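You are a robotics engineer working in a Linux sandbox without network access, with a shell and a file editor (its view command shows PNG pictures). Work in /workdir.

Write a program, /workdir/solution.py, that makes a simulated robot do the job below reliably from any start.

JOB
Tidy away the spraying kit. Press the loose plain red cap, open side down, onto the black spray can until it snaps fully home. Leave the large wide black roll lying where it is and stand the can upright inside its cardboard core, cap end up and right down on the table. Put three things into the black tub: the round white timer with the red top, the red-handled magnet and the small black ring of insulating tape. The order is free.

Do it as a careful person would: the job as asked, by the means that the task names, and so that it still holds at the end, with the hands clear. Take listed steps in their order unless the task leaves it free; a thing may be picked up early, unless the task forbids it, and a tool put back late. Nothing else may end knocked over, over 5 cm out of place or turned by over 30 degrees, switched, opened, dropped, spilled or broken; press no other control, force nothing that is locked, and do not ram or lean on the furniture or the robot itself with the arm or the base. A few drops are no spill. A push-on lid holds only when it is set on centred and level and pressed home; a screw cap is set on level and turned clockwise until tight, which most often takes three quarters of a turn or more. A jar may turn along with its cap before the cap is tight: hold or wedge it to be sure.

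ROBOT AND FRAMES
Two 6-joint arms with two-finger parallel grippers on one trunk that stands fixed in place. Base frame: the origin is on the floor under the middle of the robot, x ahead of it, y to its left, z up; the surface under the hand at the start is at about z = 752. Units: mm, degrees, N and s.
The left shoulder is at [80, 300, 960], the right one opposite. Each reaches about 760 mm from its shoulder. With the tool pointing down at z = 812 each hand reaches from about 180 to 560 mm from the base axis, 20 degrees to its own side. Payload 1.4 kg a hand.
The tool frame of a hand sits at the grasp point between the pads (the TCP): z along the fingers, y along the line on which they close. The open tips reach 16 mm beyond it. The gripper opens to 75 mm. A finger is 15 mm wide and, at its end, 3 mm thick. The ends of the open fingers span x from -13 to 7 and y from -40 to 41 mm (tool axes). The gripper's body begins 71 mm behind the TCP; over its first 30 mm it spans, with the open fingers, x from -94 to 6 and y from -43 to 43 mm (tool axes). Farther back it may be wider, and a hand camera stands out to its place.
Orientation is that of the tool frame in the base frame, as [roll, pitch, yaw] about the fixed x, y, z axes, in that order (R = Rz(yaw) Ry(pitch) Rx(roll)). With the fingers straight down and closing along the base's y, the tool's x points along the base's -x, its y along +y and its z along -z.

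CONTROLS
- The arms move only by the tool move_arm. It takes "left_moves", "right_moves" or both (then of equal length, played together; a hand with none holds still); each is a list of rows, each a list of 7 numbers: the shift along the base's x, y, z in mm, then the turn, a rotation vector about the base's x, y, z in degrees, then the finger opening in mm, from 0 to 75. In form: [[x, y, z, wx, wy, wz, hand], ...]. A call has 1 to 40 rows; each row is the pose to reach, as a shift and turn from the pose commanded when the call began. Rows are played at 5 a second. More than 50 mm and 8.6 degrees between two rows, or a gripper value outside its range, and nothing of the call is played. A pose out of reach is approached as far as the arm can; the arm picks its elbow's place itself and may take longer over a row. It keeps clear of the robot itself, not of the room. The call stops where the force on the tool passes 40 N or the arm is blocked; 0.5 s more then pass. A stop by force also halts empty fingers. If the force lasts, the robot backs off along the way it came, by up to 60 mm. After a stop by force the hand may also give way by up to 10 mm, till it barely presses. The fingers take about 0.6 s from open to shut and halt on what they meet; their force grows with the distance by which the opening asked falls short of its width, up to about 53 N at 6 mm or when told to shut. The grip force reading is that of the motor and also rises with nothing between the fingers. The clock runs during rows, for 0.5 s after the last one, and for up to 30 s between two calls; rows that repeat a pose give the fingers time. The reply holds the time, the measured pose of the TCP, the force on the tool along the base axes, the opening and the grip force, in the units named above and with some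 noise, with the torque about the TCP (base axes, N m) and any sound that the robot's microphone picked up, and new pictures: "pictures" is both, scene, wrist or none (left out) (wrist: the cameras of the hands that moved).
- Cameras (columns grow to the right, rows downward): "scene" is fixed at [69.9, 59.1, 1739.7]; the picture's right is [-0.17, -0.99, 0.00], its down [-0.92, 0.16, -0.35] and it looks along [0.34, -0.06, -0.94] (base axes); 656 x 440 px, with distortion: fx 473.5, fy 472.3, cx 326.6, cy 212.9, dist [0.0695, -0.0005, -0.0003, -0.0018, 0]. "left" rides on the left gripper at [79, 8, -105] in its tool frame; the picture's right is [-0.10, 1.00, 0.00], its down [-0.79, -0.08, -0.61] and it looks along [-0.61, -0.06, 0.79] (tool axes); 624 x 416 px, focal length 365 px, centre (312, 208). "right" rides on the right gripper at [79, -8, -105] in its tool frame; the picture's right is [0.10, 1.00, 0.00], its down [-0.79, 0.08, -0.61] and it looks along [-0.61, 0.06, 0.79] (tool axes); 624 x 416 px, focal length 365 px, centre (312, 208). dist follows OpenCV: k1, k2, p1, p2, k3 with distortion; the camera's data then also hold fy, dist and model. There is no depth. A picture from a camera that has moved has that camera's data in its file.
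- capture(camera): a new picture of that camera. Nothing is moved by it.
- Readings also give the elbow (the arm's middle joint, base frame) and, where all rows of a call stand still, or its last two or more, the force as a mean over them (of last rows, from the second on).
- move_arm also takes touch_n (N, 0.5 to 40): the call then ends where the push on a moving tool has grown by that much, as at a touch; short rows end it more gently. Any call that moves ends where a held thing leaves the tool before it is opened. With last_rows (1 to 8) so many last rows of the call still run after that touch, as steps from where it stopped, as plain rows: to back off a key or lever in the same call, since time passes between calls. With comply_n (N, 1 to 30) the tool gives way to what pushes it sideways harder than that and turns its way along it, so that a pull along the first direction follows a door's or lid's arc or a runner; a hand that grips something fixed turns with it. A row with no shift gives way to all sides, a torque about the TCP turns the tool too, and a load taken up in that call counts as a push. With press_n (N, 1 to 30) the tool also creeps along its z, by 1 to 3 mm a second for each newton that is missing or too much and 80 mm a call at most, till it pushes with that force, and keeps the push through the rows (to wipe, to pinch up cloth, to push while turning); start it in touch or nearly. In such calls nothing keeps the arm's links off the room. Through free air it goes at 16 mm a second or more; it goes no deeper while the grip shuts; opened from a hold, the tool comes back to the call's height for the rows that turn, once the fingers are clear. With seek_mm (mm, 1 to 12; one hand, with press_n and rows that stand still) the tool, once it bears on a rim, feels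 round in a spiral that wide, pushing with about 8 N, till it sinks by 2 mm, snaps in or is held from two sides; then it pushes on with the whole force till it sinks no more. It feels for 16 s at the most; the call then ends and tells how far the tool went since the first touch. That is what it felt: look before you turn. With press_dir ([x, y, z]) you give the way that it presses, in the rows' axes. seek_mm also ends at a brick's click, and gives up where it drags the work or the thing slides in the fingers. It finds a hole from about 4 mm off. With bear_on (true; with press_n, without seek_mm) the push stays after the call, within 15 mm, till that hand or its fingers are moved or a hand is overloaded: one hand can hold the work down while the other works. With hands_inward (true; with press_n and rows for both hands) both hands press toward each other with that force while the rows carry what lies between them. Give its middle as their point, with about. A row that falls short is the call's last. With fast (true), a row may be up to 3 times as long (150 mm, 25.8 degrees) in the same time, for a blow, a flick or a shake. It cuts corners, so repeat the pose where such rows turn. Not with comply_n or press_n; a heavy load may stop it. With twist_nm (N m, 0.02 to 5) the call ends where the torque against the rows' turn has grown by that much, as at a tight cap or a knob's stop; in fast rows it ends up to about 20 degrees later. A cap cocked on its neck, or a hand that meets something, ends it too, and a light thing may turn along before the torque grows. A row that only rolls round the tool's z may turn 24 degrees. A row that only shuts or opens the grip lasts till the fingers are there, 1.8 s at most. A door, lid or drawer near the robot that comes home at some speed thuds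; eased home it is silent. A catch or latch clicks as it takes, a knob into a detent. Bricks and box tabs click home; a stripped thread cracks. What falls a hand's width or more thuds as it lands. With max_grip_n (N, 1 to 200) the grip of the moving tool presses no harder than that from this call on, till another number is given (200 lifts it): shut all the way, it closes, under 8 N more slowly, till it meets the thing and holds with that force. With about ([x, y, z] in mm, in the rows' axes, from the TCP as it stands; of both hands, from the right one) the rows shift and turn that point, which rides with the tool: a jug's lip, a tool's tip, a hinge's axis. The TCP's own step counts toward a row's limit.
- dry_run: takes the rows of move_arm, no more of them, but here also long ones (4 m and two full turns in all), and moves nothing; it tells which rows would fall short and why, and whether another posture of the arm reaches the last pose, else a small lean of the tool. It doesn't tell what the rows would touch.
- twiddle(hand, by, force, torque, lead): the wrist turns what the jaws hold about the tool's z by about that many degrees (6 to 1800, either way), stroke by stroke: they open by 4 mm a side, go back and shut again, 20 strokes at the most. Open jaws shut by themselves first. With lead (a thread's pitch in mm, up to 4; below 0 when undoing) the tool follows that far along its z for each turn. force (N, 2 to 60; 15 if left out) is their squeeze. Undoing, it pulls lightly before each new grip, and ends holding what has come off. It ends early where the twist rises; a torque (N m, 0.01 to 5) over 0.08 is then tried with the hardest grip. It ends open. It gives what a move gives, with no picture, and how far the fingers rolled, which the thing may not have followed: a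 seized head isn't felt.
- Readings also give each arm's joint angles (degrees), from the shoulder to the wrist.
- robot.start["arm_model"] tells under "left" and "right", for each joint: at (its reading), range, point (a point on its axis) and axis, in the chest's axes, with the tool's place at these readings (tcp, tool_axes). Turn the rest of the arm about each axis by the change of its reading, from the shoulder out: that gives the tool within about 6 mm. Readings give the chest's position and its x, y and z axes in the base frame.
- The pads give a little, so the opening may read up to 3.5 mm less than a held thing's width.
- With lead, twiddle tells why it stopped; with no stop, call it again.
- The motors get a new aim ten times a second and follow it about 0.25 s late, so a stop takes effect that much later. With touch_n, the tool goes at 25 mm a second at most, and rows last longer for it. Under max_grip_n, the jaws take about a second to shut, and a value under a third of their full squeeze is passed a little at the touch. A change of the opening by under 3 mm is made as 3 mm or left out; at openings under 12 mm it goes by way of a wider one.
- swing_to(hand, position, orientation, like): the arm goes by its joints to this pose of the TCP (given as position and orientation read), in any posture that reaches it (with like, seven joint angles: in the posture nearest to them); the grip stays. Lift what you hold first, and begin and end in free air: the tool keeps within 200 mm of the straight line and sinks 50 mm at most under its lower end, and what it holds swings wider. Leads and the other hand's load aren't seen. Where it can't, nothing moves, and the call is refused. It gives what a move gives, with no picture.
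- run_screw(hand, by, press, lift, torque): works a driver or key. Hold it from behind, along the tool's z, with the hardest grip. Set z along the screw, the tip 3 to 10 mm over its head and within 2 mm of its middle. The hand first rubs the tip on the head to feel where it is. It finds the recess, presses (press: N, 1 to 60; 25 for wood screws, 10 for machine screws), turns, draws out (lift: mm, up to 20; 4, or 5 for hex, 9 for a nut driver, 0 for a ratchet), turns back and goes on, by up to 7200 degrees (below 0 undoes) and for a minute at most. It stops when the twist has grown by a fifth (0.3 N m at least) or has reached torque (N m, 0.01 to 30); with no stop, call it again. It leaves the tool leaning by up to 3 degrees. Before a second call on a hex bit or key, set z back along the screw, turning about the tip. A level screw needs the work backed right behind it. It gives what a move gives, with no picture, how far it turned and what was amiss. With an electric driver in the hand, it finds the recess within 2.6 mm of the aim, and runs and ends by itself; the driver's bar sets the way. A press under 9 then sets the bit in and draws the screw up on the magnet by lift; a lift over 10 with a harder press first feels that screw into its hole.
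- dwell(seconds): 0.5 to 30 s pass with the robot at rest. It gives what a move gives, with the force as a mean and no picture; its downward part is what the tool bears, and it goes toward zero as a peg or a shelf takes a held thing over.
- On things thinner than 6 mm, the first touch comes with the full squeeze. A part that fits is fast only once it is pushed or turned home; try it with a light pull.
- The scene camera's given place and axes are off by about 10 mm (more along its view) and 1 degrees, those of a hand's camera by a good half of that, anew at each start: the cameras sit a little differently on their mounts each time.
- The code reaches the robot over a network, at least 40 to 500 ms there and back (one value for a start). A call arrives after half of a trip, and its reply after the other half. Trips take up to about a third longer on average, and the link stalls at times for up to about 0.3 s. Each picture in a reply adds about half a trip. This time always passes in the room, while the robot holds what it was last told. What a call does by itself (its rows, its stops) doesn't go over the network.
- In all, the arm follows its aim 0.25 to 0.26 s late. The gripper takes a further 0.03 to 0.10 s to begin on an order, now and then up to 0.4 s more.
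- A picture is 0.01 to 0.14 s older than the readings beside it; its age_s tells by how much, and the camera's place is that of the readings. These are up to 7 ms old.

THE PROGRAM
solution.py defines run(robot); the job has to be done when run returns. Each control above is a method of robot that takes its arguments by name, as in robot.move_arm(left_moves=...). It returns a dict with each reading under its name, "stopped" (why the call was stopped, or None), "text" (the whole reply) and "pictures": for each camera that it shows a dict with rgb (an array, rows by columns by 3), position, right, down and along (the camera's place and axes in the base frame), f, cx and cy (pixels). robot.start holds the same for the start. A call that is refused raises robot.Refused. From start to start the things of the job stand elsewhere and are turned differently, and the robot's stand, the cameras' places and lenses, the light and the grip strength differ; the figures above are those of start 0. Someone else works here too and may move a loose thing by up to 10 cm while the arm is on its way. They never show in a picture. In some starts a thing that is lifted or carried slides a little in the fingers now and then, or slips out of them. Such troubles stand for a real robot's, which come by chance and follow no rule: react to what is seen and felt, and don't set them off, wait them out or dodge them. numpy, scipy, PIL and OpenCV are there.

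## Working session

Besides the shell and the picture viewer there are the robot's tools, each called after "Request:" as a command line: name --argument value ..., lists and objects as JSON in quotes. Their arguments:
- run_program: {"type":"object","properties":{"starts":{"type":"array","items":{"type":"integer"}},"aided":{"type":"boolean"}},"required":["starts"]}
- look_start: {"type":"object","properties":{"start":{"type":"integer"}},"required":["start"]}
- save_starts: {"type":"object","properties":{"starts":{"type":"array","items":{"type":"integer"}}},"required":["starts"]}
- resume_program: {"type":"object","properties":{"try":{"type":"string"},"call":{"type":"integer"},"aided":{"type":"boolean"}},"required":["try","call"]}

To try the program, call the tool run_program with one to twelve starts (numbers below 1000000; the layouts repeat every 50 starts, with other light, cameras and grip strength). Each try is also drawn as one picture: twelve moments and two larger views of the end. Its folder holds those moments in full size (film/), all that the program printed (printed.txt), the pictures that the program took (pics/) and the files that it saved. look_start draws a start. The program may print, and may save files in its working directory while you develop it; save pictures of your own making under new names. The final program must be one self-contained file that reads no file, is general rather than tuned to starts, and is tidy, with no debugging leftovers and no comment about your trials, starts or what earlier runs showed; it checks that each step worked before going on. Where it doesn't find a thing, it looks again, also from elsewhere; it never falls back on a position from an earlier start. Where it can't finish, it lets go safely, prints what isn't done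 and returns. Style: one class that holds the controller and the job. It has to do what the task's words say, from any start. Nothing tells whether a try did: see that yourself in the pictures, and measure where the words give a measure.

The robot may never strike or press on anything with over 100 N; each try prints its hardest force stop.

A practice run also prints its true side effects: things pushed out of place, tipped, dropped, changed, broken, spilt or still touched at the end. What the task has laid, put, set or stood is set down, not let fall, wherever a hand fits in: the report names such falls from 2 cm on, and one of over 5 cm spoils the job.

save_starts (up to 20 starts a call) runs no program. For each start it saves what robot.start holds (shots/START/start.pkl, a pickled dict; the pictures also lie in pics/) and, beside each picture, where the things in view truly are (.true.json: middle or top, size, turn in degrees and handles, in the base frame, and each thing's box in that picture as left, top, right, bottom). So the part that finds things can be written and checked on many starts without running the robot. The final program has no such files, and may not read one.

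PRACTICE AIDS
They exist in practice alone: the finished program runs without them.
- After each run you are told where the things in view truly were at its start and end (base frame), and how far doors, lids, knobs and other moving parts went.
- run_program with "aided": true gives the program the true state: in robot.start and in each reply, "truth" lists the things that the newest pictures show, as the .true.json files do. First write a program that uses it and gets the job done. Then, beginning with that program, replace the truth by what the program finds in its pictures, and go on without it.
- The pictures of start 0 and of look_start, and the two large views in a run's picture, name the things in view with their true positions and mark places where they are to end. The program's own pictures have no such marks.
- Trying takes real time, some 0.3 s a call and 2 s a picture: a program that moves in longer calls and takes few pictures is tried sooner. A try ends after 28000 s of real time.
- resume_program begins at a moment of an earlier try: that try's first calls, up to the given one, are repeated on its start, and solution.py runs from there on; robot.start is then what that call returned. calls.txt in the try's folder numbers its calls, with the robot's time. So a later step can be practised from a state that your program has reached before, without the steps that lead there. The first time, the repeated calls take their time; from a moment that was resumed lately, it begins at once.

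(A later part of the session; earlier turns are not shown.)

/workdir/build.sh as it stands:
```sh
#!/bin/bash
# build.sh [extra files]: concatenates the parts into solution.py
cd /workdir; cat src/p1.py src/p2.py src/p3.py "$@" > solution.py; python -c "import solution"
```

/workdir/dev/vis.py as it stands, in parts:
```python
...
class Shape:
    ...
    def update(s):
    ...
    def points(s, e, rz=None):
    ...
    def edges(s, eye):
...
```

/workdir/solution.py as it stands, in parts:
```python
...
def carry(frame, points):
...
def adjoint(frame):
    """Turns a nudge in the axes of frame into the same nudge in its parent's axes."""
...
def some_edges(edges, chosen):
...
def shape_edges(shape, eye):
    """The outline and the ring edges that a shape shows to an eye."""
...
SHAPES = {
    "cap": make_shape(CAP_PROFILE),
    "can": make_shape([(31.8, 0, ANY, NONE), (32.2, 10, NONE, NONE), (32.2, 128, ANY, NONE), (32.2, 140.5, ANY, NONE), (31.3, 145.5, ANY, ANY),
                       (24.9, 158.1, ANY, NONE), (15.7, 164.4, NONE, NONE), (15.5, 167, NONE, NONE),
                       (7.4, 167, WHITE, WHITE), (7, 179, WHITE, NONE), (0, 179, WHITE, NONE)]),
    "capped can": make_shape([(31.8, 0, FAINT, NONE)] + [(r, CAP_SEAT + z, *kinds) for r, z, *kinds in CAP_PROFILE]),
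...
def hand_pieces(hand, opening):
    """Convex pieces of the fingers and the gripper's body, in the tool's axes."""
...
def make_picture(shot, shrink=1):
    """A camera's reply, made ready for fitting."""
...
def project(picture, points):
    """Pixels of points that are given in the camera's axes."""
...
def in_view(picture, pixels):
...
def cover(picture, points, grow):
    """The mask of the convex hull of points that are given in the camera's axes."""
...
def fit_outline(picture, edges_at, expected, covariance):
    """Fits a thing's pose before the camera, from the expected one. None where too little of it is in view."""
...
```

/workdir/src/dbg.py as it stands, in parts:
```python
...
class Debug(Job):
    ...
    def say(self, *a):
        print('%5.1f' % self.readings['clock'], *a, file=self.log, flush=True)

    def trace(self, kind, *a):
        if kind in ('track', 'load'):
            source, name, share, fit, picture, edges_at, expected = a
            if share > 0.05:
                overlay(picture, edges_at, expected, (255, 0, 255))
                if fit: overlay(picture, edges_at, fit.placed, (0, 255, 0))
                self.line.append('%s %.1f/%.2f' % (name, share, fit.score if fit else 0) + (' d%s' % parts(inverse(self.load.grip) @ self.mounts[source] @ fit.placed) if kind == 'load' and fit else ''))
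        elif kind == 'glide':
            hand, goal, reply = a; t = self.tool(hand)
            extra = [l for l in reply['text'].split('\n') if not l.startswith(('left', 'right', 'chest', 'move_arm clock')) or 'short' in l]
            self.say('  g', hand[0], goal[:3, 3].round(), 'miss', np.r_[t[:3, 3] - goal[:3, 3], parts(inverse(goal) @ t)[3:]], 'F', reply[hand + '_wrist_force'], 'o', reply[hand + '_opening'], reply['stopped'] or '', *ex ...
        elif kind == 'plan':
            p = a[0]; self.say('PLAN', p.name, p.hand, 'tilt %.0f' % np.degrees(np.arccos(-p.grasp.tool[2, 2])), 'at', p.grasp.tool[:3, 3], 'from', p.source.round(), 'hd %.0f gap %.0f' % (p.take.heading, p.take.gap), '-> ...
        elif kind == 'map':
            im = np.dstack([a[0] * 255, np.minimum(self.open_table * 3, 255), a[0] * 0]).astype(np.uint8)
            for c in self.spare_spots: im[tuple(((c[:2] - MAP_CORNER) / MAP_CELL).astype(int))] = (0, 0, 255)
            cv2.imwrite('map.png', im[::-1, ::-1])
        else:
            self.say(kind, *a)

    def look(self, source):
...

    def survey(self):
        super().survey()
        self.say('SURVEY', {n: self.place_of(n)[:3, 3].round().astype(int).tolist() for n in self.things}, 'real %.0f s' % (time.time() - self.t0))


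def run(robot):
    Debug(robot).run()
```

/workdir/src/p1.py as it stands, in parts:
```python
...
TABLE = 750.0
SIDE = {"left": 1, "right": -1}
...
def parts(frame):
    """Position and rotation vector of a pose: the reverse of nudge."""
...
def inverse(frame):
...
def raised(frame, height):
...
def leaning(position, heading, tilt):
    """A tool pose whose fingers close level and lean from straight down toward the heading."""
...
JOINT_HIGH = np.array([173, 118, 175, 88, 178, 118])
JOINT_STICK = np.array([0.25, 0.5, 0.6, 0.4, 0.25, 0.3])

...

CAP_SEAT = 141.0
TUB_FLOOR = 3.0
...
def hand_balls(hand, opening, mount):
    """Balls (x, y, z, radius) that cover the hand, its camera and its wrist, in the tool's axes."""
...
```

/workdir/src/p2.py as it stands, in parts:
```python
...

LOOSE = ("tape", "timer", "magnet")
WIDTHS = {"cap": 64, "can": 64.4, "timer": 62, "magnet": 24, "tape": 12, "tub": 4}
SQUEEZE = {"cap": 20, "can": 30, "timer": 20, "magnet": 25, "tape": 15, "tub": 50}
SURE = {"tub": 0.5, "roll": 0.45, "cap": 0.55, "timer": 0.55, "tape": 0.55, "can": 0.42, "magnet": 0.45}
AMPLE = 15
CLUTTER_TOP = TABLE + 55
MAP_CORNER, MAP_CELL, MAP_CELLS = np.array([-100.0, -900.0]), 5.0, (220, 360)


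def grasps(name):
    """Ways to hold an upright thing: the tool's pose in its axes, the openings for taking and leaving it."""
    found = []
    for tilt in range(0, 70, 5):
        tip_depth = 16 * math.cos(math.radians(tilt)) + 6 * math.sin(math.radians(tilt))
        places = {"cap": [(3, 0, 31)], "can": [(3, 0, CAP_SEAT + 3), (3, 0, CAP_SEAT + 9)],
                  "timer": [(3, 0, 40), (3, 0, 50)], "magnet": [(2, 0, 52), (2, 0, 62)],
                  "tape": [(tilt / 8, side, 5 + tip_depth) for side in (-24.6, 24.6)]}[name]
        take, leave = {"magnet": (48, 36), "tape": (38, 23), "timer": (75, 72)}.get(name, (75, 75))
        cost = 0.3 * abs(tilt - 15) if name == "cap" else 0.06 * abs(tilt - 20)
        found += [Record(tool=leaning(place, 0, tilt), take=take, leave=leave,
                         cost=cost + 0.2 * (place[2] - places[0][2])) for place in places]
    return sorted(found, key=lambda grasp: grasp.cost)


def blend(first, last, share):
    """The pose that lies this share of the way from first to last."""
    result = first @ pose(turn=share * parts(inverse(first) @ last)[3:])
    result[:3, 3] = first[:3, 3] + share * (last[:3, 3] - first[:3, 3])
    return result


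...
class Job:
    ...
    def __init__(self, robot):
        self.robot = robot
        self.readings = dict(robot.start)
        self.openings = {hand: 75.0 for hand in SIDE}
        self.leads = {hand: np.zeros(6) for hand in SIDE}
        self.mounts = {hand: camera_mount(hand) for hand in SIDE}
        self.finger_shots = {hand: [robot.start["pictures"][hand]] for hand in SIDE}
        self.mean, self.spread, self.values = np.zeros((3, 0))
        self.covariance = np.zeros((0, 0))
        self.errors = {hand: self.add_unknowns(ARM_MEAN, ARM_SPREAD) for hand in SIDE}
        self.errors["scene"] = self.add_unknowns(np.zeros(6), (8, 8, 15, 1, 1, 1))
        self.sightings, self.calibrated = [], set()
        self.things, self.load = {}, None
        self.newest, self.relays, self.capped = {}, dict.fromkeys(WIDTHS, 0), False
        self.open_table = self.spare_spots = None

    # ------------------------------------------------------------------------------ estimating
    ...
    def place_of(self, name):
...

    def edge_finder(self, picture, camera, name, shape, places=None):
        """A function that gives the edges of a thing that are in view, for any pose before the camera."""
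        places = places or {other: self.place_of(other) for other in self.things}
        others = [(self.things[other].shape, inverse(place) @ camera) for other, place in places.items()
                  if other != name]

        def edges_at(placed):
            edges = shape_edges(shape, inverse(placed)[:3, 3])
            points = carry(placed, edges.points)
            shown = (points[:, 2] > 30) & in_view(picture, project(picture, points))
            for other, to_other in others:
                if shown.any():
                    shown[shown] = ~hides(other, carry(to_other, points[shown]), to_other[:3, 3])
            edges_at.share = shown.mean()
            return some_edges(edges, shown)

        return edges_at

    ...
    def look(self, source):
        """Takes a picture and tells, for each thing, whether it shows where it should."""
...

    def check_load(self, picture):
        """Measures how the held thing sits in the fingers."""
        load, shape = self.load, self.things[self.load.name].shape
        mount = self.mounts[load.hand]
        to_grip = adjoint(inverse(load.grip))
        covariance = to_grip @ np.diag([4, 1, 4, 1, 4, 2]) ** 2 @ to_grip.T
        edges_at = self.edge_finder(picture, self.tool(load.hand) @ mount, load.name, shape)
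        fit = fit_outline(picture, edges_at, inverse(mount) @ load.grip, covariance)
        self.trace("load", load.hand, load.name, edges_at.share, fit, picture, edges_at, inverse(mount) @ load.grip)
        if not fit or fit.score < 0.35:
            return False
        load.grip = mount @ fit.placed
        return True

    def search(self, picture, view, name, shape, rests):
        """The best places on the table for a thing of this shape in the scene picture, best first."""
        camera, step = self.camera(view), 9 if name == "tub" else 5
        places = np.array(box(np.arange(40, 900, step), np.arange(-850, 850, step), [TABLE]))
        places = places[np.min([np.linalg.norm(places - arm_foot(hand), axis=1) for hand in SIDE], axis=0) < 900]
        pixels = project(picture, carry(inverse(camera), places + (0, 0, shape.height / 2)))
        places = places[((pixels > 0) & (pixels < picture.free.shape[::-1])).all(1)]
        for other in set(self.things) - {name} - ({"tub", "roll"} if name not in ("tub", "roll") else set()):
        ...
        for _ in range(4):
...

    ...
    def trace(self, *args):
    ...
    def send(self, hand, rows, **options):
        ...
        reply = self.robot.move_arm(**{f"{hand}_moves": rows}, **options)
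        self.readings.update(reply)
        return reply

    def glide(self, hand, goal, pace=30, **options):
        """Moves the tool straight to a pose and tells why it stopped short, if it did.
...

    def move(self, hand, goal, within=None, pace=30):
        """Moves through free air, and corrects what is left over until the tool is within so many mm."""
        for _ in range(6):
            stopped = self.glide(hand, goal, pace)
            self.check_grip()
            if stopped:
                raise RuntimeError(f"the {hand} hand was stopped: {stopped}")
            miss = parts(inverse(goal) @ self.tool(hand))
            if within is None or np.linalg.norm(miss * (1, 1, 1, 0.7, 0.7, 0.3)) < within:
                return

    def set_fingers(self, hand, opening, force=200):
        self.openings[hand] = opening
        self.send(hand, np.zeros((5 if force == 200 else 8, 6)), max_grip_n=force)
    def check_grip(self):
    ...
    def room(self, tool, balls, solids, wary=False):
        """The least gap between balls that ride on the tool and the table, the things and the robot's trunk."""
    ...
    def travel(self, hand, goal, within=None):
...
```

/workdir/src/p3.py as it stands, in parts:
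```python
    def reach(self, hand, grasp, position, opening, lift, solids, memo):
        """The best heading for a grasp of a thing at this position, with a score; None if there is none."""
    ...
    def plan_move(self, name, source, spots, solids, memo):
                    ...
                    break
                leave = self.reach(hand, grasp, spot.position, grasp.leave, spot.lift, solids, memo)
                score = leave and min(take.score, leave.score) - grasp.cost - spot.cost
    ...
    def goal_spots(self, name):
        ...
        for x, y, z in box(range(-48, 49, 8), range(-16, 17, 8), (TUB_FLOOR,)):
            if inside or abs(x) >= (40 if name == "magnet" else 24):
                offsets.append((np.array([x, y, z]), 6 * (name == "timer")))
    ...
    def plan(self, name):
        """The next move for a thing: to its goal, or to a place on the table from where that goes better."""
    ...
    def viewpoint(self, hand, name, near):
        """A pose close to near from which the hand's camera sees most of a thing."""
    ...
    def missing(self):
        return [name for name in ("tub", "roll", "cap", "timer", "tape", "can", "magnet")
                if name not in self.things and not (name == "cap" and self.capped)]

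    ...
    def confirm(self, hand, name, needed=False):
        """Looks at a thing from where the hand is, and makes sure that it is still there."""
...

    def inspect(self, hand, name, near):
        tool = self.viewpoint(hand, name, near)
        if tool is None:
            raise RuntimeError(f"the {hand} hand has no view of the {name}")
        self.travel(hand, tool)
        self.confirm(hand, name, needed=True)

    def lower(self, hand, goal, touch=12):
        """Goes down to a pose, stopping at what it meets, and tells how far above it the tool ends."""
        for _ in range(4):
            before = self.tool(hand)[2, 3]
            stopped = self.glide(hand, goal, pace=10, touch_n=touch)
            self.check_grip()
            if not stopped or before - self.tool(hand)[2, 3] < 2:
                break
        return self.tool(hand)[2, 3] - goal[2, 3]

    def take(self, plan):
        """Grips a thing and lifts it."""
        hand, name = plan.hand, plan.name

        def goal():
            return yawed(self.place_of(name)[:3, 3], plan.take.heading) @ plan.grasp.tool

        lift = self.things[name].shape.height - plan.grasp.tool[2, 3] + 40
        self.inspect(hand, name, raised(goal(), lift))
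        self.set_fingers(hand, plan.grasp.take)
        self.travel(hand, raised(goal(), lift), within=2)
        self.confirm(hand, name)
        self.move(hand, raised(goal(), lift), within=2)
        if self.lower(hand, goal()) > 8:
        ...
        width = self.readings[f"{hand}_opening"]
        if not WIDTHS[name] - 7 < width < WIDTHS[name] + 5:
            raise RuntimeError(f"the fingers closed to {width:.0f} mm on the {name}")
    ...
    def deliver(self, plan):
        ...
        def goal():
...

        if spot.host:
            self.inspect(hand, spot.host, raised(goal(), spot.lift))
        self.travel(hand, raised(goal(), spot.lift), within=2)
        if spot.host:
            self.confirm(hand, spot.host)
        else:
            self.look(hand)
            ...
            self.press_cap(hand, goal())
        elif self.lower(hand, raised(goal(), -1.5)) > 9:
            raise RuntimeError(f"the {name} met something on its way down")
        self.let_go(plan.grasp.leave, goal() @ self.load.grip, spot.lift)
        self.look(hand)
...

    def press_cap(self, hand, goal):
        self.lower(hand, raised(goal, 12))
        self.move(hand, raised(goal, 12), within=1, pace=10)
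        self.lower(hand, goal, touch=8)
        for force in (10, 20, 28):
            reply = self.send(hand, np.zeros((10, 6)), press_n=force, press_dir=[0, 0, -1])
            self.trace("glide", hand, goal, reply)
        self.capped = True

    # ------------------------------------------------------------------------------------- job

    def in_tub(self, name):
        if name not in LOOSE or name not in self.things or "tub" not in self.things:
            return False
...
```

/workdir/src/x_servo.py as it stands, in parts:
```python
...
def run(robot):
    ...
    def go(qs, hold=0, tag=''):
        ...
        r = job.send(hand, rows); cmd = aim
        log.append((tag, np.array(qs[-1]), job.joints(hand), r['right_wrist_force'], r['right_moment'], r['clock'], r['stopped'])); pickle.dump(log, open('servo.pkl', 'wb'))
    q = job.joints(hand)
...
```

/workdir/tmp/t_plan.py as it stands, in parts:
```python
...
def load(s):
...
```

```bash
cd /workdir && python - <<'EOF'
import re
def sub(f, a, b, n=1):
    s=open(f).read(); assert s.count(a)>=1, (f,a); open(f,'w').write(s.replace(a,b) if n==0 else s.replace(a,b,n))
sub('src/p1.py','JOINT_STICK = np.array([0.25, 0.5, 0.6, 0.4, 0.25, 0.3])','JOINT_STICK = np.array([0.22, 0.48, 0.31, 0.28, 0.26, 0.26])')
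sub('src/p1.py','CAP_SEAT = 141.0','CAP_SEAT = 147.0')
s=open('src/p2.py').read()
a=s.index('LOOSE = '); b=s.index('def blend')
s=s[:a]+'''LOOSE = ("tape", "timer", "magnet")
NAMES = ("tub", "roll", "cap", "timer", "tape", "can", "magnet")
SQUEEZE = {"cap": 8, "can": 30, "timer": 20, "magnet": 25, "tape": 15, "tub": 50}
SURE = {"tub": 0.5, "roll": 0.45, "cap": 0.55, "timer": 0.55, "tape": 0.55, "can": 0.42, "magnet": 0.45}
AMPLE = 15
CLUTTER_TOP = TABLE + 55
MAP_CORNER, MAP_CELL, MAP_CELLS = np.array([-100.0, -900.0]), 5.0, (220, 360)


def grasps(name):
    """Ways to hold an upright thing: the tool's pose in its axes, the width held, the openings to take and leave it."""
    found = []
    for tilt in range(0, 70, 5):
        cos, sin = math.cos(math.radians(tilt)), math.sin(math.radians(tilt))
        ahead, low = min(3, 4 + 6 * cos - 16 * sin), 5 + 16 * cos + 6 * sin
        below_top = min(52, (54 - (32 + ahead) * sin) / cos)
        ways = {"cap": [((ahead, 0, 33), 64, 75, 75, 0.25 * abs(tilt - 15))],
                "can": [((ahead, 0, CAP_SEAT + 51 - below_top), 65, 75, 75, 0)],
                "timer": [((ahead, 0, 38), 62, 75, 73, 0), ((ahead, 0, 48), 62, 75, 73, 2)],
                "magnet": [((ahead, 0, 52), 24, 48, 36, 0), ((ahead, 0, 62), 24, 48, 36, 2)],
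                "tape": [((max(-5, tilt / 6 - 11.5), side, low), 14, 38, 24, 0) for side in (-23.5, 23.5)]
                + [((ahead - 3, 0, low), 61, 75, 70, 0)]}[name]
        found += [Record(tool=leaning(place, 0, tilt), width=width, take=take, leave=leave, cost=cost + 0.06 * abs(tilt - 20))
                  for place, width, take, leave, cost in ways]
    return sorted(found, key=lambda grasp: grasp.cost)


'''+s[b:]
s=s.replace('dict.fromkeys(WIDTHS, 0)','dict.fromkeys(NAMES, 0)')
s=s.replace('''        self.readings.update(reply)
        return reply''','''        self.readings.update(reply)
        self.snapped |= "snap" in reply["text"].partition("heard:")[2]
        return reply''')
s=s.replace('self.open_table = self.spare_spots = None','self.open_table = self.spare_spots = None\n        self.snapped = False')
a=s.index('    def move(self'); b=s.index('    def set_fingers')
s=s[:a]+'''    def move(self, hand, goal, within=None, pace=30):
        """Moves through free air, and corrects what is left over until the tool is within so many mm."""
        for attempt in range(7):
            miss = parts(inverse(self.tool(hand)) @ goal)
            miss = np.linalg.norm([*(goal - self.tool(hand))[:3, 3] * (1, 1, 0.6), *miss[3:] * (0.7, 0.7, 0.3)])
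            if miss < within if within else attempt:
                return
            stopped = self.glide(hand, blend(self.tool(hand), goal, 0.75 if within and miss < 5 else 1), pace)
            self.check_grip()
            if stopped:
                raise RuntimeError(f"the {hand} hand was stopped: {stopped}")

'''+s[b:]
s=s.replace("miss = parts(inverse(self.tool(hand)) @ goal)\n            miss = np.linalg.norm([*(goal - self.tool(hand))[:3, 3] * (1, 1, 0.6), *miss[3:] * (0.7, 0.7, 0.3)])","shift, turn = (goal - self.tool(hand))[:3, 3], parts(inverse(self.tool(hand)) @ goal)[3:]\n            miss = np.linalg.norm([*shift * (1, 1, 0.6), *turn * (0.7, 0.7, 0.3)])")
open('src/p2.py','w').write(s)

s=open('src/p3.py').read()
s=s.replace('''leave = self.reach(hand, grasp, spot.position, grasp.leave, spot.lift, solids, memo)''','''slack = (0, 0, 8 * (spot.host == "tub"))
                leave = self.reach(hand, grasp, spot.position + slack, grasp.leave, spot.lift - slack[2], solids, memo)''')
s=s.replace('''if inside or abs(x) >= (40 if name == "magnet" else 24):''','''if inside or abs(x) >= (40 if name == "magnet" else 16):''')
s=s.replace('''for name in ("tub", "roll", "cap", "timer", "tape", "can", "magnet")
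                if name not in self.things and''','''for name in NAMES if name not in self.things and''')
a=s.index('    def inspect('); b=s.index('    def lower(')
s=s[:a]+'''    def inspect(self, hand, name, near):
        """Looks at a thing from a place where it shows well, and tells whether there is such a place."""
        tool = self.viewpoint(hand, name, near)
        if tool is not None:
            self.travel(hand, tool)
            self.confirm(hand, name, needed=True)
        return tool is not None

'''+s[b:]
s=s.replace('''        self.inspect(hand, name, raised(goal(), lift))
        self.set_fingers(hand, plan.grasp.take)
        self.travel(hand, raised(goal(), lift), within=2)
        self.confirm(hand, name)
''','''        self.travel(hand, raised(goal(), lift))
        self.confirm(hand, name, needed=True)
        self.set_fingers(hand, plan.grasp.take)
''')
s=s.replace('if not WIDTHS[name] - 7 < width < WIDTHS[name] + 5:','if not -7 < width - plan.grasp.width < 6:')
s=s.replace('''        if spot.host:
            self.inspect(hand, spot.host, raised(goal(), spot.lift))
        self.travel(hand, raised(goal(), spot.lift), within=2)
        if spot.host:
            self.confirm(hand, spot.host)
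''','''        seen = spot.host and self.inspect(hand, spot.host, raised(goal(), spot.lift))
        self.travel(hand, raised(goal(), spot.lift))
        if spot.host:
            self.confirm(hand, spot.host, needed=not seen)
''')
s=s.replace('''        elif self.lower(hand, raised(goal(), -1.5)) > 9:
            raise RuntimeError(f"the {name} met something on its way down")
''','''        else:
            balls, solids = hand_balls(hand, plan.grasp.leave, self.mounts[hand]), self.solids()
            short = next((short for short in (-1, 2, 5, 8) if self.room(raised(goal(), short), balls, solids) > 2), 10)
            if self.lower(hand, raised(goal(), short)) + short > 14:
                raise RuntimeError(f"the {name} met something on its way down")
''')
a=s.index('    def press_cap('); b=s.index('    # ----',a)
s=s[:a]+'''    def press_cap(self, hand, goal):
        self.lower(hand, raised(goal, 12))
        self.move(hand, raised(goal, 12), within=1.5, pace=10)
        self.look(hand)
        self.lower(hand, goal, touch=8)
        self.set_fingers(hand, 0, 20)
        for force in (12, 18, 24):
            if not self.snapped:
                reply = self.send(hand, np.zeros((10, 6)), press_n=force, press_dir=[0, 0, -1])
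                self.trace("glide", hand, goal, reply)
        self.capped = True

'''+s[b:]
open('src/p3.py','w').write(s)

s=open('src/dbg.py').read()
s=s.replace("print('%5.1f' % self.readings['clock'], *a,","print('%5.1f' % self.readings['clock'], *a,")
s=s.replace("""extra = [l for l in reply['text'].split('\\n') if not l.startswith(('left', 'right', 'chest', 'move_arm clock')) or 'short' in l]""","""extra = [l[:70] for l in reply['text'].split('\\n') if not l.startswith(('left', 'right', 'chest', 'move_arm', 'clock', 'stopped')) or 'short' in l]""")
s=s.replace("reply['stopped'] or ''","(reply['stopped'] or '')[:60]")
s=s.replace("        else:\n            self.say(kind, *a)","        elif kind == 'search':\n            self.say(kind, a[0], *['%d,%d:%.2f' % (*p, v) for p, v in a[1]])\n        else:\n            self.say(kind, *a)")
a=s.index("    def survey(self):")
s=s[:a]+'''    def survey(self):
        super().survey()
        self.say('SURVEY', {n: self.place_of(n)[:3, 3].round().astype(int).tolist() for n in self.things}, 'real %.0f cpu %.0f s, call %d' % (time.time() - self.t0, time.process_time(), self.robot.calls))
        import cloudpickle
        cloudpickle.dump({k: v for k, v in vars(self).items() if k not in ('robot', 'log', 't0')}, open('state%d.pkl' % self.robot.calls, 'wb'))


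class Counter:
    def __init__(self, robot):
        self.robot, self.start, self.calls = robot, robot.start, 0

    def __getattr__(self, name):
        self.calls += name != 'Refused'
        return getattr(self.robot, name)


RESUME = None


def run(robot):
    robot = Counter(robot)
    if RESUME:
        state = pickle.load(open('/workdir/runs/%s/state%d.pkl' % RESUME, 'rb'))
        robot.start = {**robot.start, 'pictures': {hand: state['finger_shots'][hand][0] for hand in SIDE}}
        robot.calls = RESUME[1]
    job = Debug(robot)
    if RESUME:
        vars(job).update(state)
    job.run()
'''
s=s.replace("        import cloudpickle\n        cloudpickle.dump(","        pickle.dump(")
open('src/dbg.py','w').write(s)
EOF
./build.sh src/dbg.py && grep -n "WIDTHS" src/*.py
```

```text
(no output)
```

Request:
run_program --starts '[0]'

```text
start 0: the program crashed; ended at 151 s after 62 calls; force stops 0; side effects: insulating tape is still touched; picture: runs/009_start0/film.png
truly, at the start (base frame, mm): spray can middle [292.0, -91.0, 839.0], turned 32.0 degrees; work table middle [685.0, 350.0, 375.0], turned -90.0 degrees; insulating tape middle [258.0, 174.0, 759.0], turned -113.0 degrees; plastic tub middle [557.0, -21.0, 792.0], turned 8.0 degrees; pick-up magnet middle [432.0, -310.0, 785.0], turned 126.0 degrees; kitchen timer middle [657.0, 138.0, 767.0], turned 176.0 degrees; heaped strip middle [472.0, 355.0, 756.0], turned -54.0 degrees; heaped strip middle [478.0, 359.0, 758.0], turned -36.0 degrees; heaped strip middle [478.0, 376.0, 760.0], turned -15.0 degrees; heaped strip middle [465.0, 381.0, 756.0], turned -30.0 degrees; heaped strip middle [438.0, 401.0, 758.0], turned -58.0 degrees; heaped strip middle [482.0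, 365.0, 756.0], turned 56.0 degrees; heaped strip middle [473.0, 370.0, 751.0], turned -52.0 degrees; heaped strip middle [475.0, 378.0, 752.0], turned -43.0 degrees; marker pen middle [275.0, -320.0, 759.0], turned -70.0 degrees; heaped strip middle [476.0, 390.0, 754.0], turned -37.0 degrees
truly, at the end (base frame, mm): spray can middle [292.0, -91.0, 839.0], turned 32.0 degrees; work table middle [685.0, 350.0, 375.0], turned -90.0 degrees; insulating tape middle [571.0, -22.0, 861.0], turned 126.0 degrees; plastic tub middle [557.0, -21.0, 792.0], turned 8.0 degrees; pick-up magnet middle [432.0, -310.0, 785.0], turned 126.0 degrees; kitchen timer middle [657.0, 138.0, 767.0], turned 176.0 degrees; dial middle [657.0, 138.0, 798.0], turned to 0.0 degrees (shut 0.0, open 355.0); duct tape middle [565.0, -210.0, 774.0], turned -90.0 degrees; digital scale tare button middle [814.0, -25.0, 769.0], slid to -0.0 (shut 0.0, open 2.0); lid middle [292.0, -91.0, 923.0], turned -97.0 degrees; spare strip middle [755.0, -181.0, 755.0], turned -90.0 degrees; heaped strip middle [532.0, 274.0, 755.0], turned 1.0 degrees; spare strip middle [764.0, -192.0, 755.0], turned -88.0 degrees; heaped strip middle [581.0, 278.0, 756.0], turned -52.0 degrees; top-up tub middle [770.0, -200.0, 775.0], turned -92.0 degrees; heaped strip middle [535.0, 282.0, 751.0], turned -60.0 degrees
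truly, parts that move: dial turns from 0 (shut) to 355 (open) degrees: 0 at the start, 0 to 0 on the way, 0 at the end; digital scale tare button slides from 0 (shut) to 2 (open) mm: -0 at the start, -0 to -0 on the way, -0 at the end
Traceback (most recent call last):
  File "solution.py", line 1408, in run
    job.run()
    ~~~~~~~^^
  File "solution.py", line 1316, in run
    if not self.next_step():
           ~~~~~~~~~~~~~~^^
  File "solution.py", line 1309, in next_step
    self.carry_out(plan)
    ~~~~~~~~~~~~~~^^^^^^
  File "solution.py", line 1291, in carry_out
    self.deliver(plan)
    ~~~~~~~~~~~~^^^^^^
  File "solution.py", line 1245, in deliver
    raise RuntimeError(f"the {name} met something on its way down")
RuntimeError: the tape met something on its way down
```

```bash
cd /workdir/runs/009_start0 && sed -n '12,200p' log.txt | cut -c1-230 | sed 's/MOVED.*//'; python ../../tmp/mont.py ../../tmp/m.png 3 0.8 v07_right.jpg v09_right.jpg $(ls v*.jpg | tail -4)
```

```text
  6.5 SURVEY {'tub': [556, -11, 750], 'roll': [566, -199, 750], 'cap': [370, 77, 750], 'timer': [655, 149, 750], 'tape': [256, 181, 750], 'can': [291, -84, 750], 'magnet': [434, -300, 750]} real 22 cpu 8 s, call 3
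 18.4   g r [ 263.  -77. 1020.] miss [ 1.   1.4  1.   0.3 -0.2  0.5] F [-3.0, -5.2, -4.8] o 75.0 
 18.4 LOOK 2 right roll 0.5/0.85; cap 1.0/0.83; tape 0.7/0.83; tub 0.6/0.82; can 0.8/0.72  
 22.0   g r [ 342.  -29. 1020.] miss [-0.4 -2.8  0.8 -0.2  0.4  0. ] F [-4.3, -2.6, -3.2] o 75.0 
 22.0 LOOK 3 right cap 1.0/0.85; timer 1.0/0.90; tape 1.0/0.88; tub 0.5/0.83  
 27.3   g r [ 225. -105. 1020.] miss [-0.2  1.7 -0.3 -0.1 -0.4 -0.7] F [2.1, 0.9, 1.3] o 75.0 
 27.3 LOOK 4 right roll 0.6/0.90; cap 0.7/0.80; timer 1.0/0.88; tape 1.0/0.84; tub 1.0/0.77; magnet 1.0/0.79; can 1.0/0.60  
 27.3 PLAN cap right tilt 15 at [ 3.  0. 33.] from [368.  72. 750.] hd 50 gap 18 -> can [  0.   0. 147.] hd 42 gap 13 score 13.1
 32.1   g r [369.  74. 891.] miss [-1.5 -1.9  1.7  0.3 -0.   0.7] F [-5.6, -5.4, -1.4] o 75.0 
 33.5   g r [369.  74. 841.] miss [ 0.5  1.3  0.6  0.3 -0.1 -0.3] F [-2.2, -2.7, 1.9] o 75.0 
 33.5 LOOK 5 right cap 0.9/0.83; timer 0.2/0.00; tape 0.6/0.89; tub 0.4/0.76  
 35.8   fingers r 75 -> 75.0 grip 0.0
 37.0   g r [370.  74. 841.] miss [-0.  -0.4 -1.  -0.2  0.1 -0.2] F [-0.2, -0.7, -0.5] o 75.0 
 40.3   g r [369.  74. 783.] miss [ 0.9  0.9  1.5 -0.1 -0.3  0.3] F [0.4, -0.1, 1.6] o 75.0 
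 40.3 LOOK 6 right cap 0.8/0.80; timer 0.3/0.89; tape 0.2/0.83; tub 0.2/0.64 
 43.7   fingers r 0 -> 62.4 grip 7.6
 45.5   g r [370.  75. 808.] miss [-1.6 -2.5 -6.5  0.   1.  -0.1] F [0.1, -1.1, -2.4] o 62.4 
 47.0   g r [368.  72. 831.] miss [ 0.3  0.1  0.3  0.  -0.1  0.1] F [2.5, 1.8, -1.9] o 62.4 
 50.9   g r [ 224.  -70. 1040.] miss [ 0.2  1.   3.6 -0.2 -0.2 -0.3] F [1.2, -0.7, -2.9] o 62.4 
 50.9 LOOK 7 right cap 0.7/0.79 d[ 2.3  0.1 -0.5  0.7 -7.3 -0.6]; roll 0.5/0.90; tape 1.0/0.81; tub 0.7/0.79; can 0.8/0.70  
 53.6   g r [295. -86. 980.] miss [ 1.2 -0.6  2.4  0.3 -0.4  0.3] F [-6.6, -3.5, -3.4] o 62.4 
 53.6 LOOK 8 right cap 0.7/0.81 d[-0.1  0.1 -0.1  1.  -0.4 -0.1]; roll 0.6/0.90; timer 0.6/0.89; tape 1.0/0.85; tub 0.5/0.78; can 0.3/0.72 
 55.6   g r [296. -87. 980.] miss [-0.5 -0.6 -0.7 -0.1  0.4 -0.2] F [-3.6, -4.9, -3.4] o 62.4 
 58.0   g r [295. -86. 942.] miss [ 0.6  1.9  0.5 -0.3 -0.5  0.2] F [0.5, -0.6, 1.8] o 65.1 
 59.2   g r [296. -86. 942.] miss [-1.1 -0.5 -0.8  0.2  0.3 -0.2] F [-0.6, -0.5, 0.8] o 65.1 
 59.2 LOOK 9 right cap 0.7/0.83 d[-3.1 -0.4  1.9 -1.4  8.   0.1]; roll 0.5/0.88; tape 1.0/0.85; tub 0.6/0.79; can 0.2/0.70  
 61.7   g r [295. -86. 930.] miss [ 0.5  0.7  3.6  0.1 -0.3  0.1] F [2.2, 1.2, 0.7] o 65.1 stopped in row 4 (right hand): the force on the tool changed
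 62.9   g r [295. -86. 930.] miss [ 0.7  0.2  3.1  0.  -0.2 -0.1] F [-0.5, -0.5, 1.4] o 65.1 
 65.1   fingers r 0 -> 64.8 grip 19.7
 67.7   g r [295. -86. 930.] miss [-0.2 -0.9 -0.4 -0.1 -0.6 -0.3] F [1.0, 2.6, 11.4] o 64.8 
 70.3   g r [295. -86. 930.] miss [-0.8 -0.9 -2.8 -0.3 -1.5 -0.4] F [0.6, 0.4, 18.6] o 64.8  heard: snap
 72.2   fingers r 75 -> 75.0 grip 0.0
 75.2   g r [295. -88. 978.] miss [ 1.1  0.3  1.5 -0.1 -0.5  0.1] F [-2.2, -2.8, -3.1] o 75.0 
 76.8   fingers r 75 -> 75.0 grip 0.0
 76.8 LOOK 10 right roll 0.6/0.89; cap 1.0/0.87; timer 0.8/0.89; tape 1.0/0.84; tub 0.7/0.81; can 0.1/0.00 
 78.8   g r [295. -88. 995.] miss [-0.6 -0.7 -2.   0.   0.1  0.1] F [-1.9, -1.0, -2.1] o 75.0 
 82.5   g r [ 235. -300. 1060.] miss [0.8 1.6 1.4 0.4 0.1 0.1] F [1.7, 2.7, -1.3] o 75.0 
 82.5 LOOK 11 scene roll 1.0/0.87; timer 1.0/0.90; tape 1.0/0.84; tub 1.0/0.85; magnet 1.0/0.71; can 1.0/0.81 
 82.5 SURVEY {'tub': [556, -18, 750], 'roll': [565, -207, 750], 'timer': [655, 142, 750], 'tape': [253, 175, 750], 'can': [292, -92, 750], 'magnet': [432, -308, 750]} real 222 cpu 16 s, call 39
 82.5 PLAN tape right tilt 30 at [-5.  23.5 21.9] from [253. 175. 750.] hd 152 gap 15 -> tub [16.  0.  3.] hd 29 gap 8 score 7.0
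108.2   g r [285. -19. 985.] miss [ 0.3 -0.   0.4  0.1 -0.   0.3] F [-2.6, -2.9, -1.1] o 75.0 
113.8   g r [247. 151. 839.] miss [-0.8 -0.4  1.  -0.1 -0.2 -0.1] F [-5.8, -10.8, -0.3] o 75.0 
115.2   g r [247. 151. 809.] miss [-0.2  1.   1.7  0.   0.  -0.2] F [2.1, 3.3, 0.6] o 75.0 
115.2 LOOK 12 right tape 1.0/0.89 
117.7   fingers r 38 -> 37.8 grip 0.1
119.0   g r [246. 152. 809.] miss [ 0.4 -1.4 -3.7 -0.1  0.1  0. ] F [-3.1, -6.1, -0.9] o 37.8 
120.2   g r [246. 152. 808.] miss [-0.1  1.4  2.8  0.1  0.1  0.2] F [6.9, 8.5, -1.6] o 37.8 
122.9   g r [246. 153. 772.] miss [-0.3  0.7  4.3  0.5  0.  -0.5] F [0.9, 0.2, 2.0] o 37.8 
122.9 LOOK 13 right tape 0.9/0.83 
124.6   g r [247. 152. 773.] miss [ 0.2 -0.9 -1.4 -0.1 -0.   0.1] F [-4.5, -5.2, 0.3] o 37.8 
128.2   fingers r 0 -> 15.6 grip 13.2
130.0   g r [247. 152. 797.] miss [-1.6 -3.8 -7.5 -0.7  0.   0.5] F [-0.5, 0.1, -3.2] o 15.6 
131.7   g r [246. 148. 839.] miss [ 1.1  1.6  0.6 -0.  -0.  -0.1] F [-1.2, -2.1, -2.1] o 15.6 
140.1   g r [ 471. -114.  899.] miss [-1.7  0.6  4.1  0.7  0.5 -0.5] F [-3.9, -0.6, -0.8] o 15.6 
140.1 LOOK 14 right tape 0.7/0.75 d[-0.6  0.7  0.4 -0.5  0.   0.5]; roll 0.6/0.86; timer 0.5/0.88; tub 0.7/0.73  
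143.2   g r [556.   0. 884.] miss [-0.8  1.2  2.7  0.3 -0.3 -0. ] F [5.6, 3.0, 1.5] o 15.6 
144.4   g r [556.   0. 869.] miss [ 1.1  0.5  0.3 -0.1 -0.1  0.2] F [0.3, -0.3, 0.4] o 15.6 
144.4 LOOK 15 right tape 0.7/0.62 d[ 1.  -0.1 -0.4  0.  -0.2 -0. ]; timer 0.6/0.88; tub 0.3/0.86 
146.3   g r [555.   0. 870.] miss [-0.3 -0.4 -4.7 -0.   0.4  0.1] F [11.5, 7.1, 0.3] o 15.3 
147.5   g r [554.   0. 869.] miss [-2.2 -0.7 -5.3 -0.   0.7 -0.3] F [-2.8, -1.8, -3.6] o 15.3 
148.7   g r [553.  -0. 868.] miss [ 1.6  1.1  3.   0.  -0.7  0.1] F [-3.3, -2.7, -2.5] o 15.3 
149.9   g r [554.   0. 870.] miss [ 0.5 -0.5  1.7  0.1 -0.1  0. ] F [2.8, 2.6, -0.2] o 15.3 
151.0   g r [554.   0. 774.] miss [ 0.3 -1.5 98.4  0.1  0.2  0.1] F [-9.7, -6.8, -1.9] o 15.3 stopped in row 2 (right hand): the force on the tool changed
```

View /workdir/tmp/m.png

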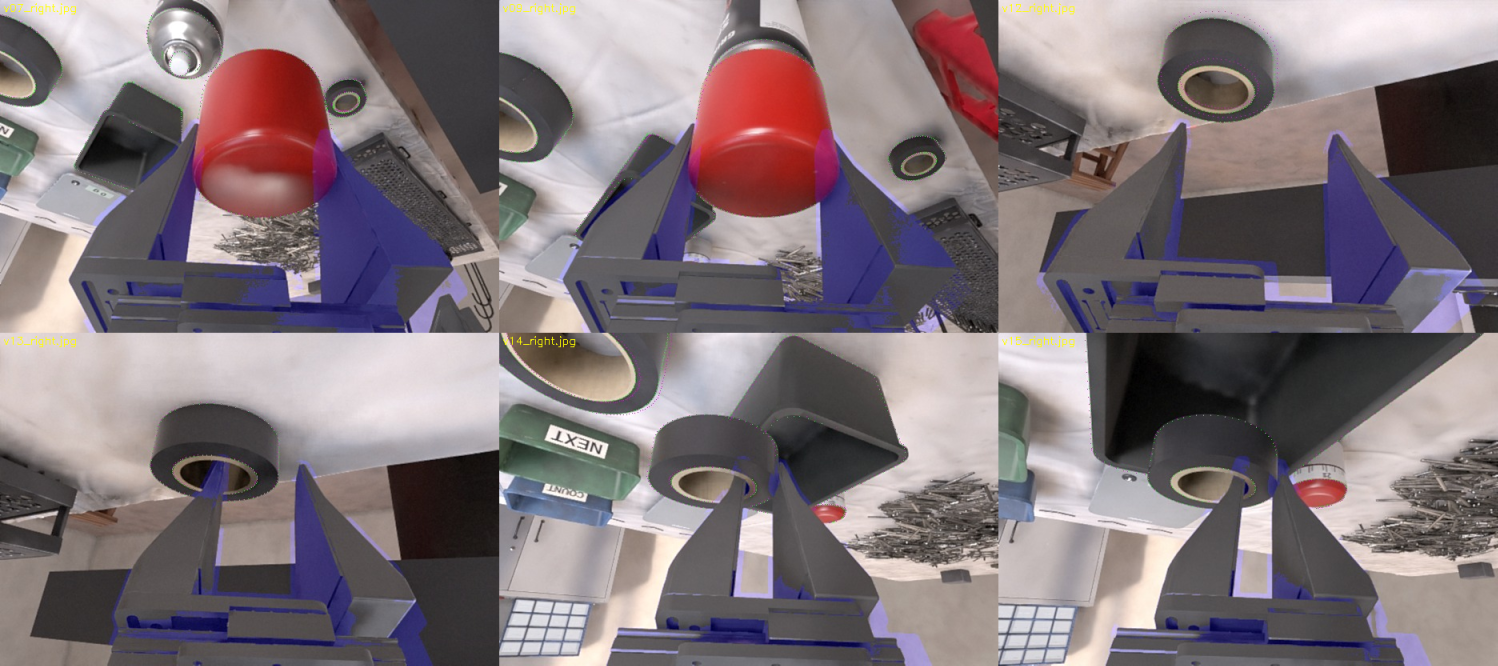

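```bash
cd /workdir && cat > tmp/sub.py <<'EOF'
def sub(f, a, b):
    f='/workdir/src/'+f; s=open(f).read(); assert s.count(a)==1, (f,a,s.count(a)); open(f,'w').write(s.replace(a,b))
def between(f, a, b, new):
    f='/workdir/src/'+f; s=open(f).read(); i=s.index(a); j=s.index(b,i+1); open(f,'w').write(s[:i]+new+s[j:])
EOF
cat > tmp/t_cap.py <<'EOF'
import sys,pickle,json; sys.path.insert(0,'/workdir')
from solution import *
import glob
st=pickle.load(open('/workdir/runs/009_start0/state39.pkl','rb')); mount=st['mounts']['right']
for run,k,opening in (('009_start0',6,62.4),('009_start0',7,62.4),('009_start0',8,65.1),('006_start0',7,59.7),('006_start0',8,59.7)):
    f=sorted(glob.glob(f'/workdir/runs/{run}/pics/*.png')); f=[x for x in f if not x.split('/')[-1].startswith('000')][k]
    d=json.load(open(f[:-4]+'.json')); shot={**st['finger_shots']['right'][0],'rgb':cv2.imread(f)[...,::-1]}
    pic=make_picture(shot)
    for piece in hand_pieces('right',opening): pic.free&=~cover(pic,carry(inverse(mount),piece),5)
    grip=inverse(leaning((3,0,33 if run[2]=='9' else 31),0,15)); out=[]
    for d0 in (0,1,2,3,4,5,6):
      for pw in (1,):
        def edges_at(placed):
            e=shape_edges(SHAPES['cap'],inverse(placed)[:3,3])
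            e.points=e.points*(1+d0/32*(1-e.points[:,2:]/51)**pw*np.array([1,-1,0]))
            return some_edges(e,in_view(pic,project(pic,carry(placed,e.points))))
        tg=adjoint(inverse(grip)); fit=fit_outline(pic,edges_at,inverse(mount)@grip,tg@np.diag([4,1,4,1,4,2])**2@tg.T)
        print(f.split('/')[-1],opening,d0,'%.2f'%fit.score,parts(inverse(grip)@mount@fit.placed))
EOF
OPENBLAS_NUM_THREADS=1 python tmp/t_cap.py
```

```text
028_right.png 62.4 0 0.78 [ 1.6  0.1  0.   0.6 -7.1 -0.6]
028_right.png 62.4 1 0.81 [ 0.3 -0.1  0.4  0.8 -0.   0.3]
028_right.png 62.4 2 0.77 [-1.9 -0.6  1.9  0.   6.1  0.8]
028_right.png 62.4 3 0.71 [-4.  -1.1  3.5 -0.  10.7  0.8]
028_right.png 62.4 4 0.61 [ 1.   1.3  0.1 -0.6  2.3 -0.4]
028_right.png 62.4 5 0.54 [ 0.5  0.4  0.3 -0.3 -2.5 -0.4]
028_right.png 62.4 6 0.50 [-0.3  0.1  0.8 -0.4 -3.9  0.2]
030_right.png 62.4 0 0.81 [ 1.4  0.1 -0.1  1.  -6.5 -0.8]
030_right.png 62.4 1 0.85 [ 0.3 -0.1  0.1  0.5 -0.6  0.1]
030_right.png 62.4 2 0.79 [-2.2 -0.5  1.9 -0.5  6.1  1. ]
030_right.png 62.4 3 0.72 [-4.5 -1.   3.6  0.  11.   0.8]
030_right.png 62.4 4 0.68 [ 0.6  1.6  0.4 -0.3  5.1  0.5]
030_right.png 62.4 5 0.65 [ 5.8  0.4 -2.6  0.3 -1.1  0. ]
030_right.png 62.4 6 0.56 [-1.  -0.   0.9 -0.2 -2.4 -0.8]
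035_right.png 65.1 0 0.85 [-1.8 -0.3  1.4 -0.2  0.8  0.1]
035_right.png 65.1 1 0.81 [-3.7 -0.7  2.6 -0.6  6.4  0.4]
035_right.png 65.1 2 0.77 [-5.5 -0.8  3.8  0.5 10.6 -0.1]
035_right.png 65.1 3 0.70 [ 0.8  0.1  0.2  0.1  3.1 -0.4]
035_right.png 65.1 4 0.66 [ 2.1  0.1 -0.5  0.2  3.1 -0.1]
035_right.png 65.1 5 0.61 [ 3.1  0.2 -1.   0.3  3.6 -0.2]
035_right.png 65.1 6 0.55 [ 1.4 -0.1 -0.2  0.2  2.2  0.4]
042_right.png 59.7 0 0.59 [  2.6  -0.1  -3.5  -0.1 -10.2  -0.1]
042_right.png 59.7 1 0.76 [ 3.   0.1 -4.2  0.2 -6.8  0.3]
042_right.png 59.7 2 0.78 [ 0.9 -0.2 -3.3  0.6  1.6  0.9]
042_right.png 59.7 3 0.75 [-1.8 -0.6 -1.2 -0.3  7.7  2.1]
042_right.png 59.7 4 0.71 [-4.5 -1.   1.  -0.1 12.7  2.3]
042_right.png 59.7 5 0.53 [-2.9 -0.6 -1.3  0.8  1.2 -0.9]
042_right.png 59.7 6 0.48 [-2.9 -0.  -1.3  1.3  1.  -1.4]
044_right.png 59.7 0 0.60 [ 2.3 -0.2 -3.9 -0.2 -7.7 -0. ]
044_right.png 59.7 1 0.78 [ 2.6  0.  -4.3  0.5 -5.7 -0.6]
044_right.png 59.7 2 0.81 [ 0.9 -0.2 -3.6  0.3  1.6  0.3]
044_right.png 59.7 3 0.76 [-2.1 -0.6 -1.4 -0.6  8.2  1.8]
044_right.png 59.7 4 0.72 [-5.  -1.   1.  -0.3 13.4  2.1]
044_right.png 59.7 5 0.52 [-3.2 -0.6 -1.4  0.8  1.8 -0.6]
044_right.png 59.7 6 0.53 [-2.6 -1.  -1.7 -0.1 -0.9  0.6]
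```

```bash
cd /workdir && python - <<'EOF'
import sys; sys.path.insert(0,'tmp')
from sub import *
sub('p2.py','def edge_finder(self, picture, camera, name, shape, places=None):','def edge_finder(self, picture, camera, name, shape, places=None, oval=0):')
sub('p2.py','''            points = carry(placed, edges.points)
            shown =''','''            edges.points *= 1 + oval * (1 - edges.points[:, 2:] / shape.height) * (1, -1, 0)
            points = carry(placed, edges.points)
            shown =''')
between('p2.py','    def check_load(','    def search(','''    def check_load(self, picture):
        """Measures how the held thing sits in the fingers. The cap's open end goes oval in a grip."""
        load, shape = self.load, self.things[self.load.name].shape
        mount, to_grip = self.mounts[load.hand], adjoint(inverse(load.grip))
        oval = max(0, 65 - self.readings[f"{load.hand}_opening"]) / 86 if load.name == "cap" else 0
        edges_at = self.edge_finder(picture, self.tool(load.hand) @ mount, load.name, shape, oval=oval)
        best = None
        for spread in ((2, 1, 2, 0.7, 1, 1), (6, 1, 6, 1, 8, 3)):
            fit = fit_outline(picture, edges_at, inverse(mount) @ load.grip, to_grip @ np.diag(spread) ** 2 @ to_grip.T)
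            best = fit if fit and (not best or fit.score > best.score + 0.04) else best
        self.trace("load", load.hand, load.name, edges_at.share, best, picture, edges_at, inverse(mount) @ load.grip)
        if not best or best.score < 0.35:
            return False
        load.grip = mount @ best.placed
        return True

''')
between('p3.py','    def lower(','    def take(','''    def lower(self, hand, goal, touch=12):
        """Goes down to a pose, stopping at what it meets, and tells how far above it the tool ends.

        The joints' friction can pass for a touch as the arm sets off, so one stop proves nothing.
        """
        stuck = 0
        while stuck < 3:
            before = self.tool(hand)[2, 3]
            stopped = self.glide(hand, goal, pace=10, touch_n=touch + 3 * stuck)
            self.check_grip()
            if not stopped or self.tool(hand)[2, 3] < goal[2, 3] + 2:
                break
            stuck = stuck + 1 if before - self.tool(hand)[2, 3] < 3 else 1
        return self.tool(hand)[2, 3] - goal[2, 3]

''')
sub('p3.py','''        self.lower(hand, raised(goal, 12))
        self.move(hand, raised(goal, 12), within=1.5, pace=10)
        self.look(hand)
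        self.lower(hand, goal, touch=8)
        self.set_fingers(hand, 0, 20)
''','''        self.lower(hand, raised(goal, 14))
        self.move(hand, raised(goal, 14), within=1.5, pace=10)
        self.glide(hand, raised(goal, 2), pace=10, touch_n=12)
        self.set_fingers(hand, 0, 20)
''')
sub('dbg.py','''    def __getattr__(self, name):
        self.calls += name != 'Refused'
        return getattr(self.robot, name)
''','''    def __getattr__(self, name):
        if name == 'Refused':
            return self.robot.Refused
        def call(**kw):
            self.calls += 1; t = time.time(); r = getattr(self.robot, name)(**kw)
            with open('calls.pkl', 'ab') as f: pickle.dump((self.calls, name, kw, {k: v for k, v in r.items() if k != 'pictures'}, time.time() - t), f)
            return r
        return call
''')
sub('dbg.py',"RESUME = None","RESUME = ('009_start0', 39)")
EOF
./build.sh src/dbg.py
```

```text
(no output)
```

Request:
resume_program --try "009_start0" --call 39

```text
start 0: the program crashed; ended at 340 s after 111 calls; force stops 0; side effects: spray paint is still touched; spray paint/cap is still touched; picture: runs/010_start0/film.png
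truly, at the start (base frame, mm): spray can middle [292.0, -91.0, 839.0], turned 32.0 degrees; work table middle [685.0, 350.0, 375.0], turned -90.0 degrees; insulating tape middle [258.0, 174.0, 759.0], turned -113.0 degrees; plastic tub middle [557.0, -21.0, 792.0], turned 8.0 degrees; pick-up magnet middle [432.0, -310.0, 785.0], turned 126.0 degrees; kitchen timer middle [657.0, 138.0, 767.0], turned 176.0 degrees; heaped strip middle [472.0, 355.0, 756.0], turned -54.0 degrees; heaped strip middle [478.0, 359.0, 758.0], turned -36.0 degrees; heaped strip middle [478.0, 376.0, 760.0], turned -15.0 degrees; heaped strip middle [465.0, 381.0, 756.0], turned -30.0 degrees; heaped strip middle [438.0, 401.0, 758.0], turned -58.0 degrees; heaped strip middle [482.0, 365.0, 756.0], turned 56.0 degrees; heaped strip middle [473.0, 370.0, 751.0], turned -52.0 degrees; heaped strip middle [475.0, 378.0, 752.0], turned -43.0 degrees; marker pen middle [275.0, -320.0, 759.0], turned -70.0 degrees; heaped strip middle [476.0, 390.0, 754.0], turned -37.0 degrees
truly, at the end (base frame, mm): spray can middle [578.0, -209.0, 880.0], turned 0.0 degrees; work table middle [685.0, 350.0, 375.0], turned -90.0 degrees; insulating tape middle [573.0, -16.0, 763.0], turned 125.0 degrees; plastic tub middle [557.0, -17.0, 792.0], turned 9.0 degrees; pick-up magnet middle [510.0, -33.0, 789.0], turned 147.0 degrees; kitchen timer middle [569.0, -12.0, 790.0], turned 148.0 degrees; lid middle [602.0, -206.0, 960.0], turned -128.0 degrees; duct tape middle [565.0, -210.0, 774.0], turned -90.0 degrees; dial middle [569.0, -12.0, 821.0], turned to 0.1 degrees (shut 0.0, open 355.0); spare strip middle [755.0, -181.0, 755.0], turned -90.0 degrees; top-up tub middle [770.0, -200.0, 775.0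], turned -92.0 degrees; reject tub middle [600.0, -385.0, 775.0], turned -94.0 degrees; spare strip middle [764.0, -192.0, 755.0], turned -88.0 degrees; spare strip middle [774.0, -208.0, 755.0], turned -87.0 degrees; enamel mug middle [735.0, -360.0, 790.0], turned -130.0 degrees; spare strip middle [784.0, -206.0, 755.0], turned -90.0 degrees
truly, parts that move: dial turns from 0 (shut) to 355 (open) degrees: 0 at the start, 0 to 0.1 on the way, 0.1 at the end; digital scale tare button slides from 0 (shut) to 2 (open) mm: -0 at the start, -0 to -0 on the way, -0 at the end
Traceback (most recent call last):
  File "solution.py", line 1420, in run
    job.run()
    ~~~~~~~^^
  File "solution.py", line 1323, in run
    if not self.next_step():
           ~~~~~~~~~~~~~~^^
  File "solution.py", line 1316, in next_step
    self.carry_out(plan)
    ~~~~~~~~~~~~~~^^^^^^
  File "solution.py", line 1298, in carry_out
    self.deliver(plan)
    ~~~~~~~~~~~~^^^^^^
  File "solution.py", line 1253, in deliver
    raise RuntimeError(f"the {name} met something on its way down")
RuntimeError: the can met something on its way down
```

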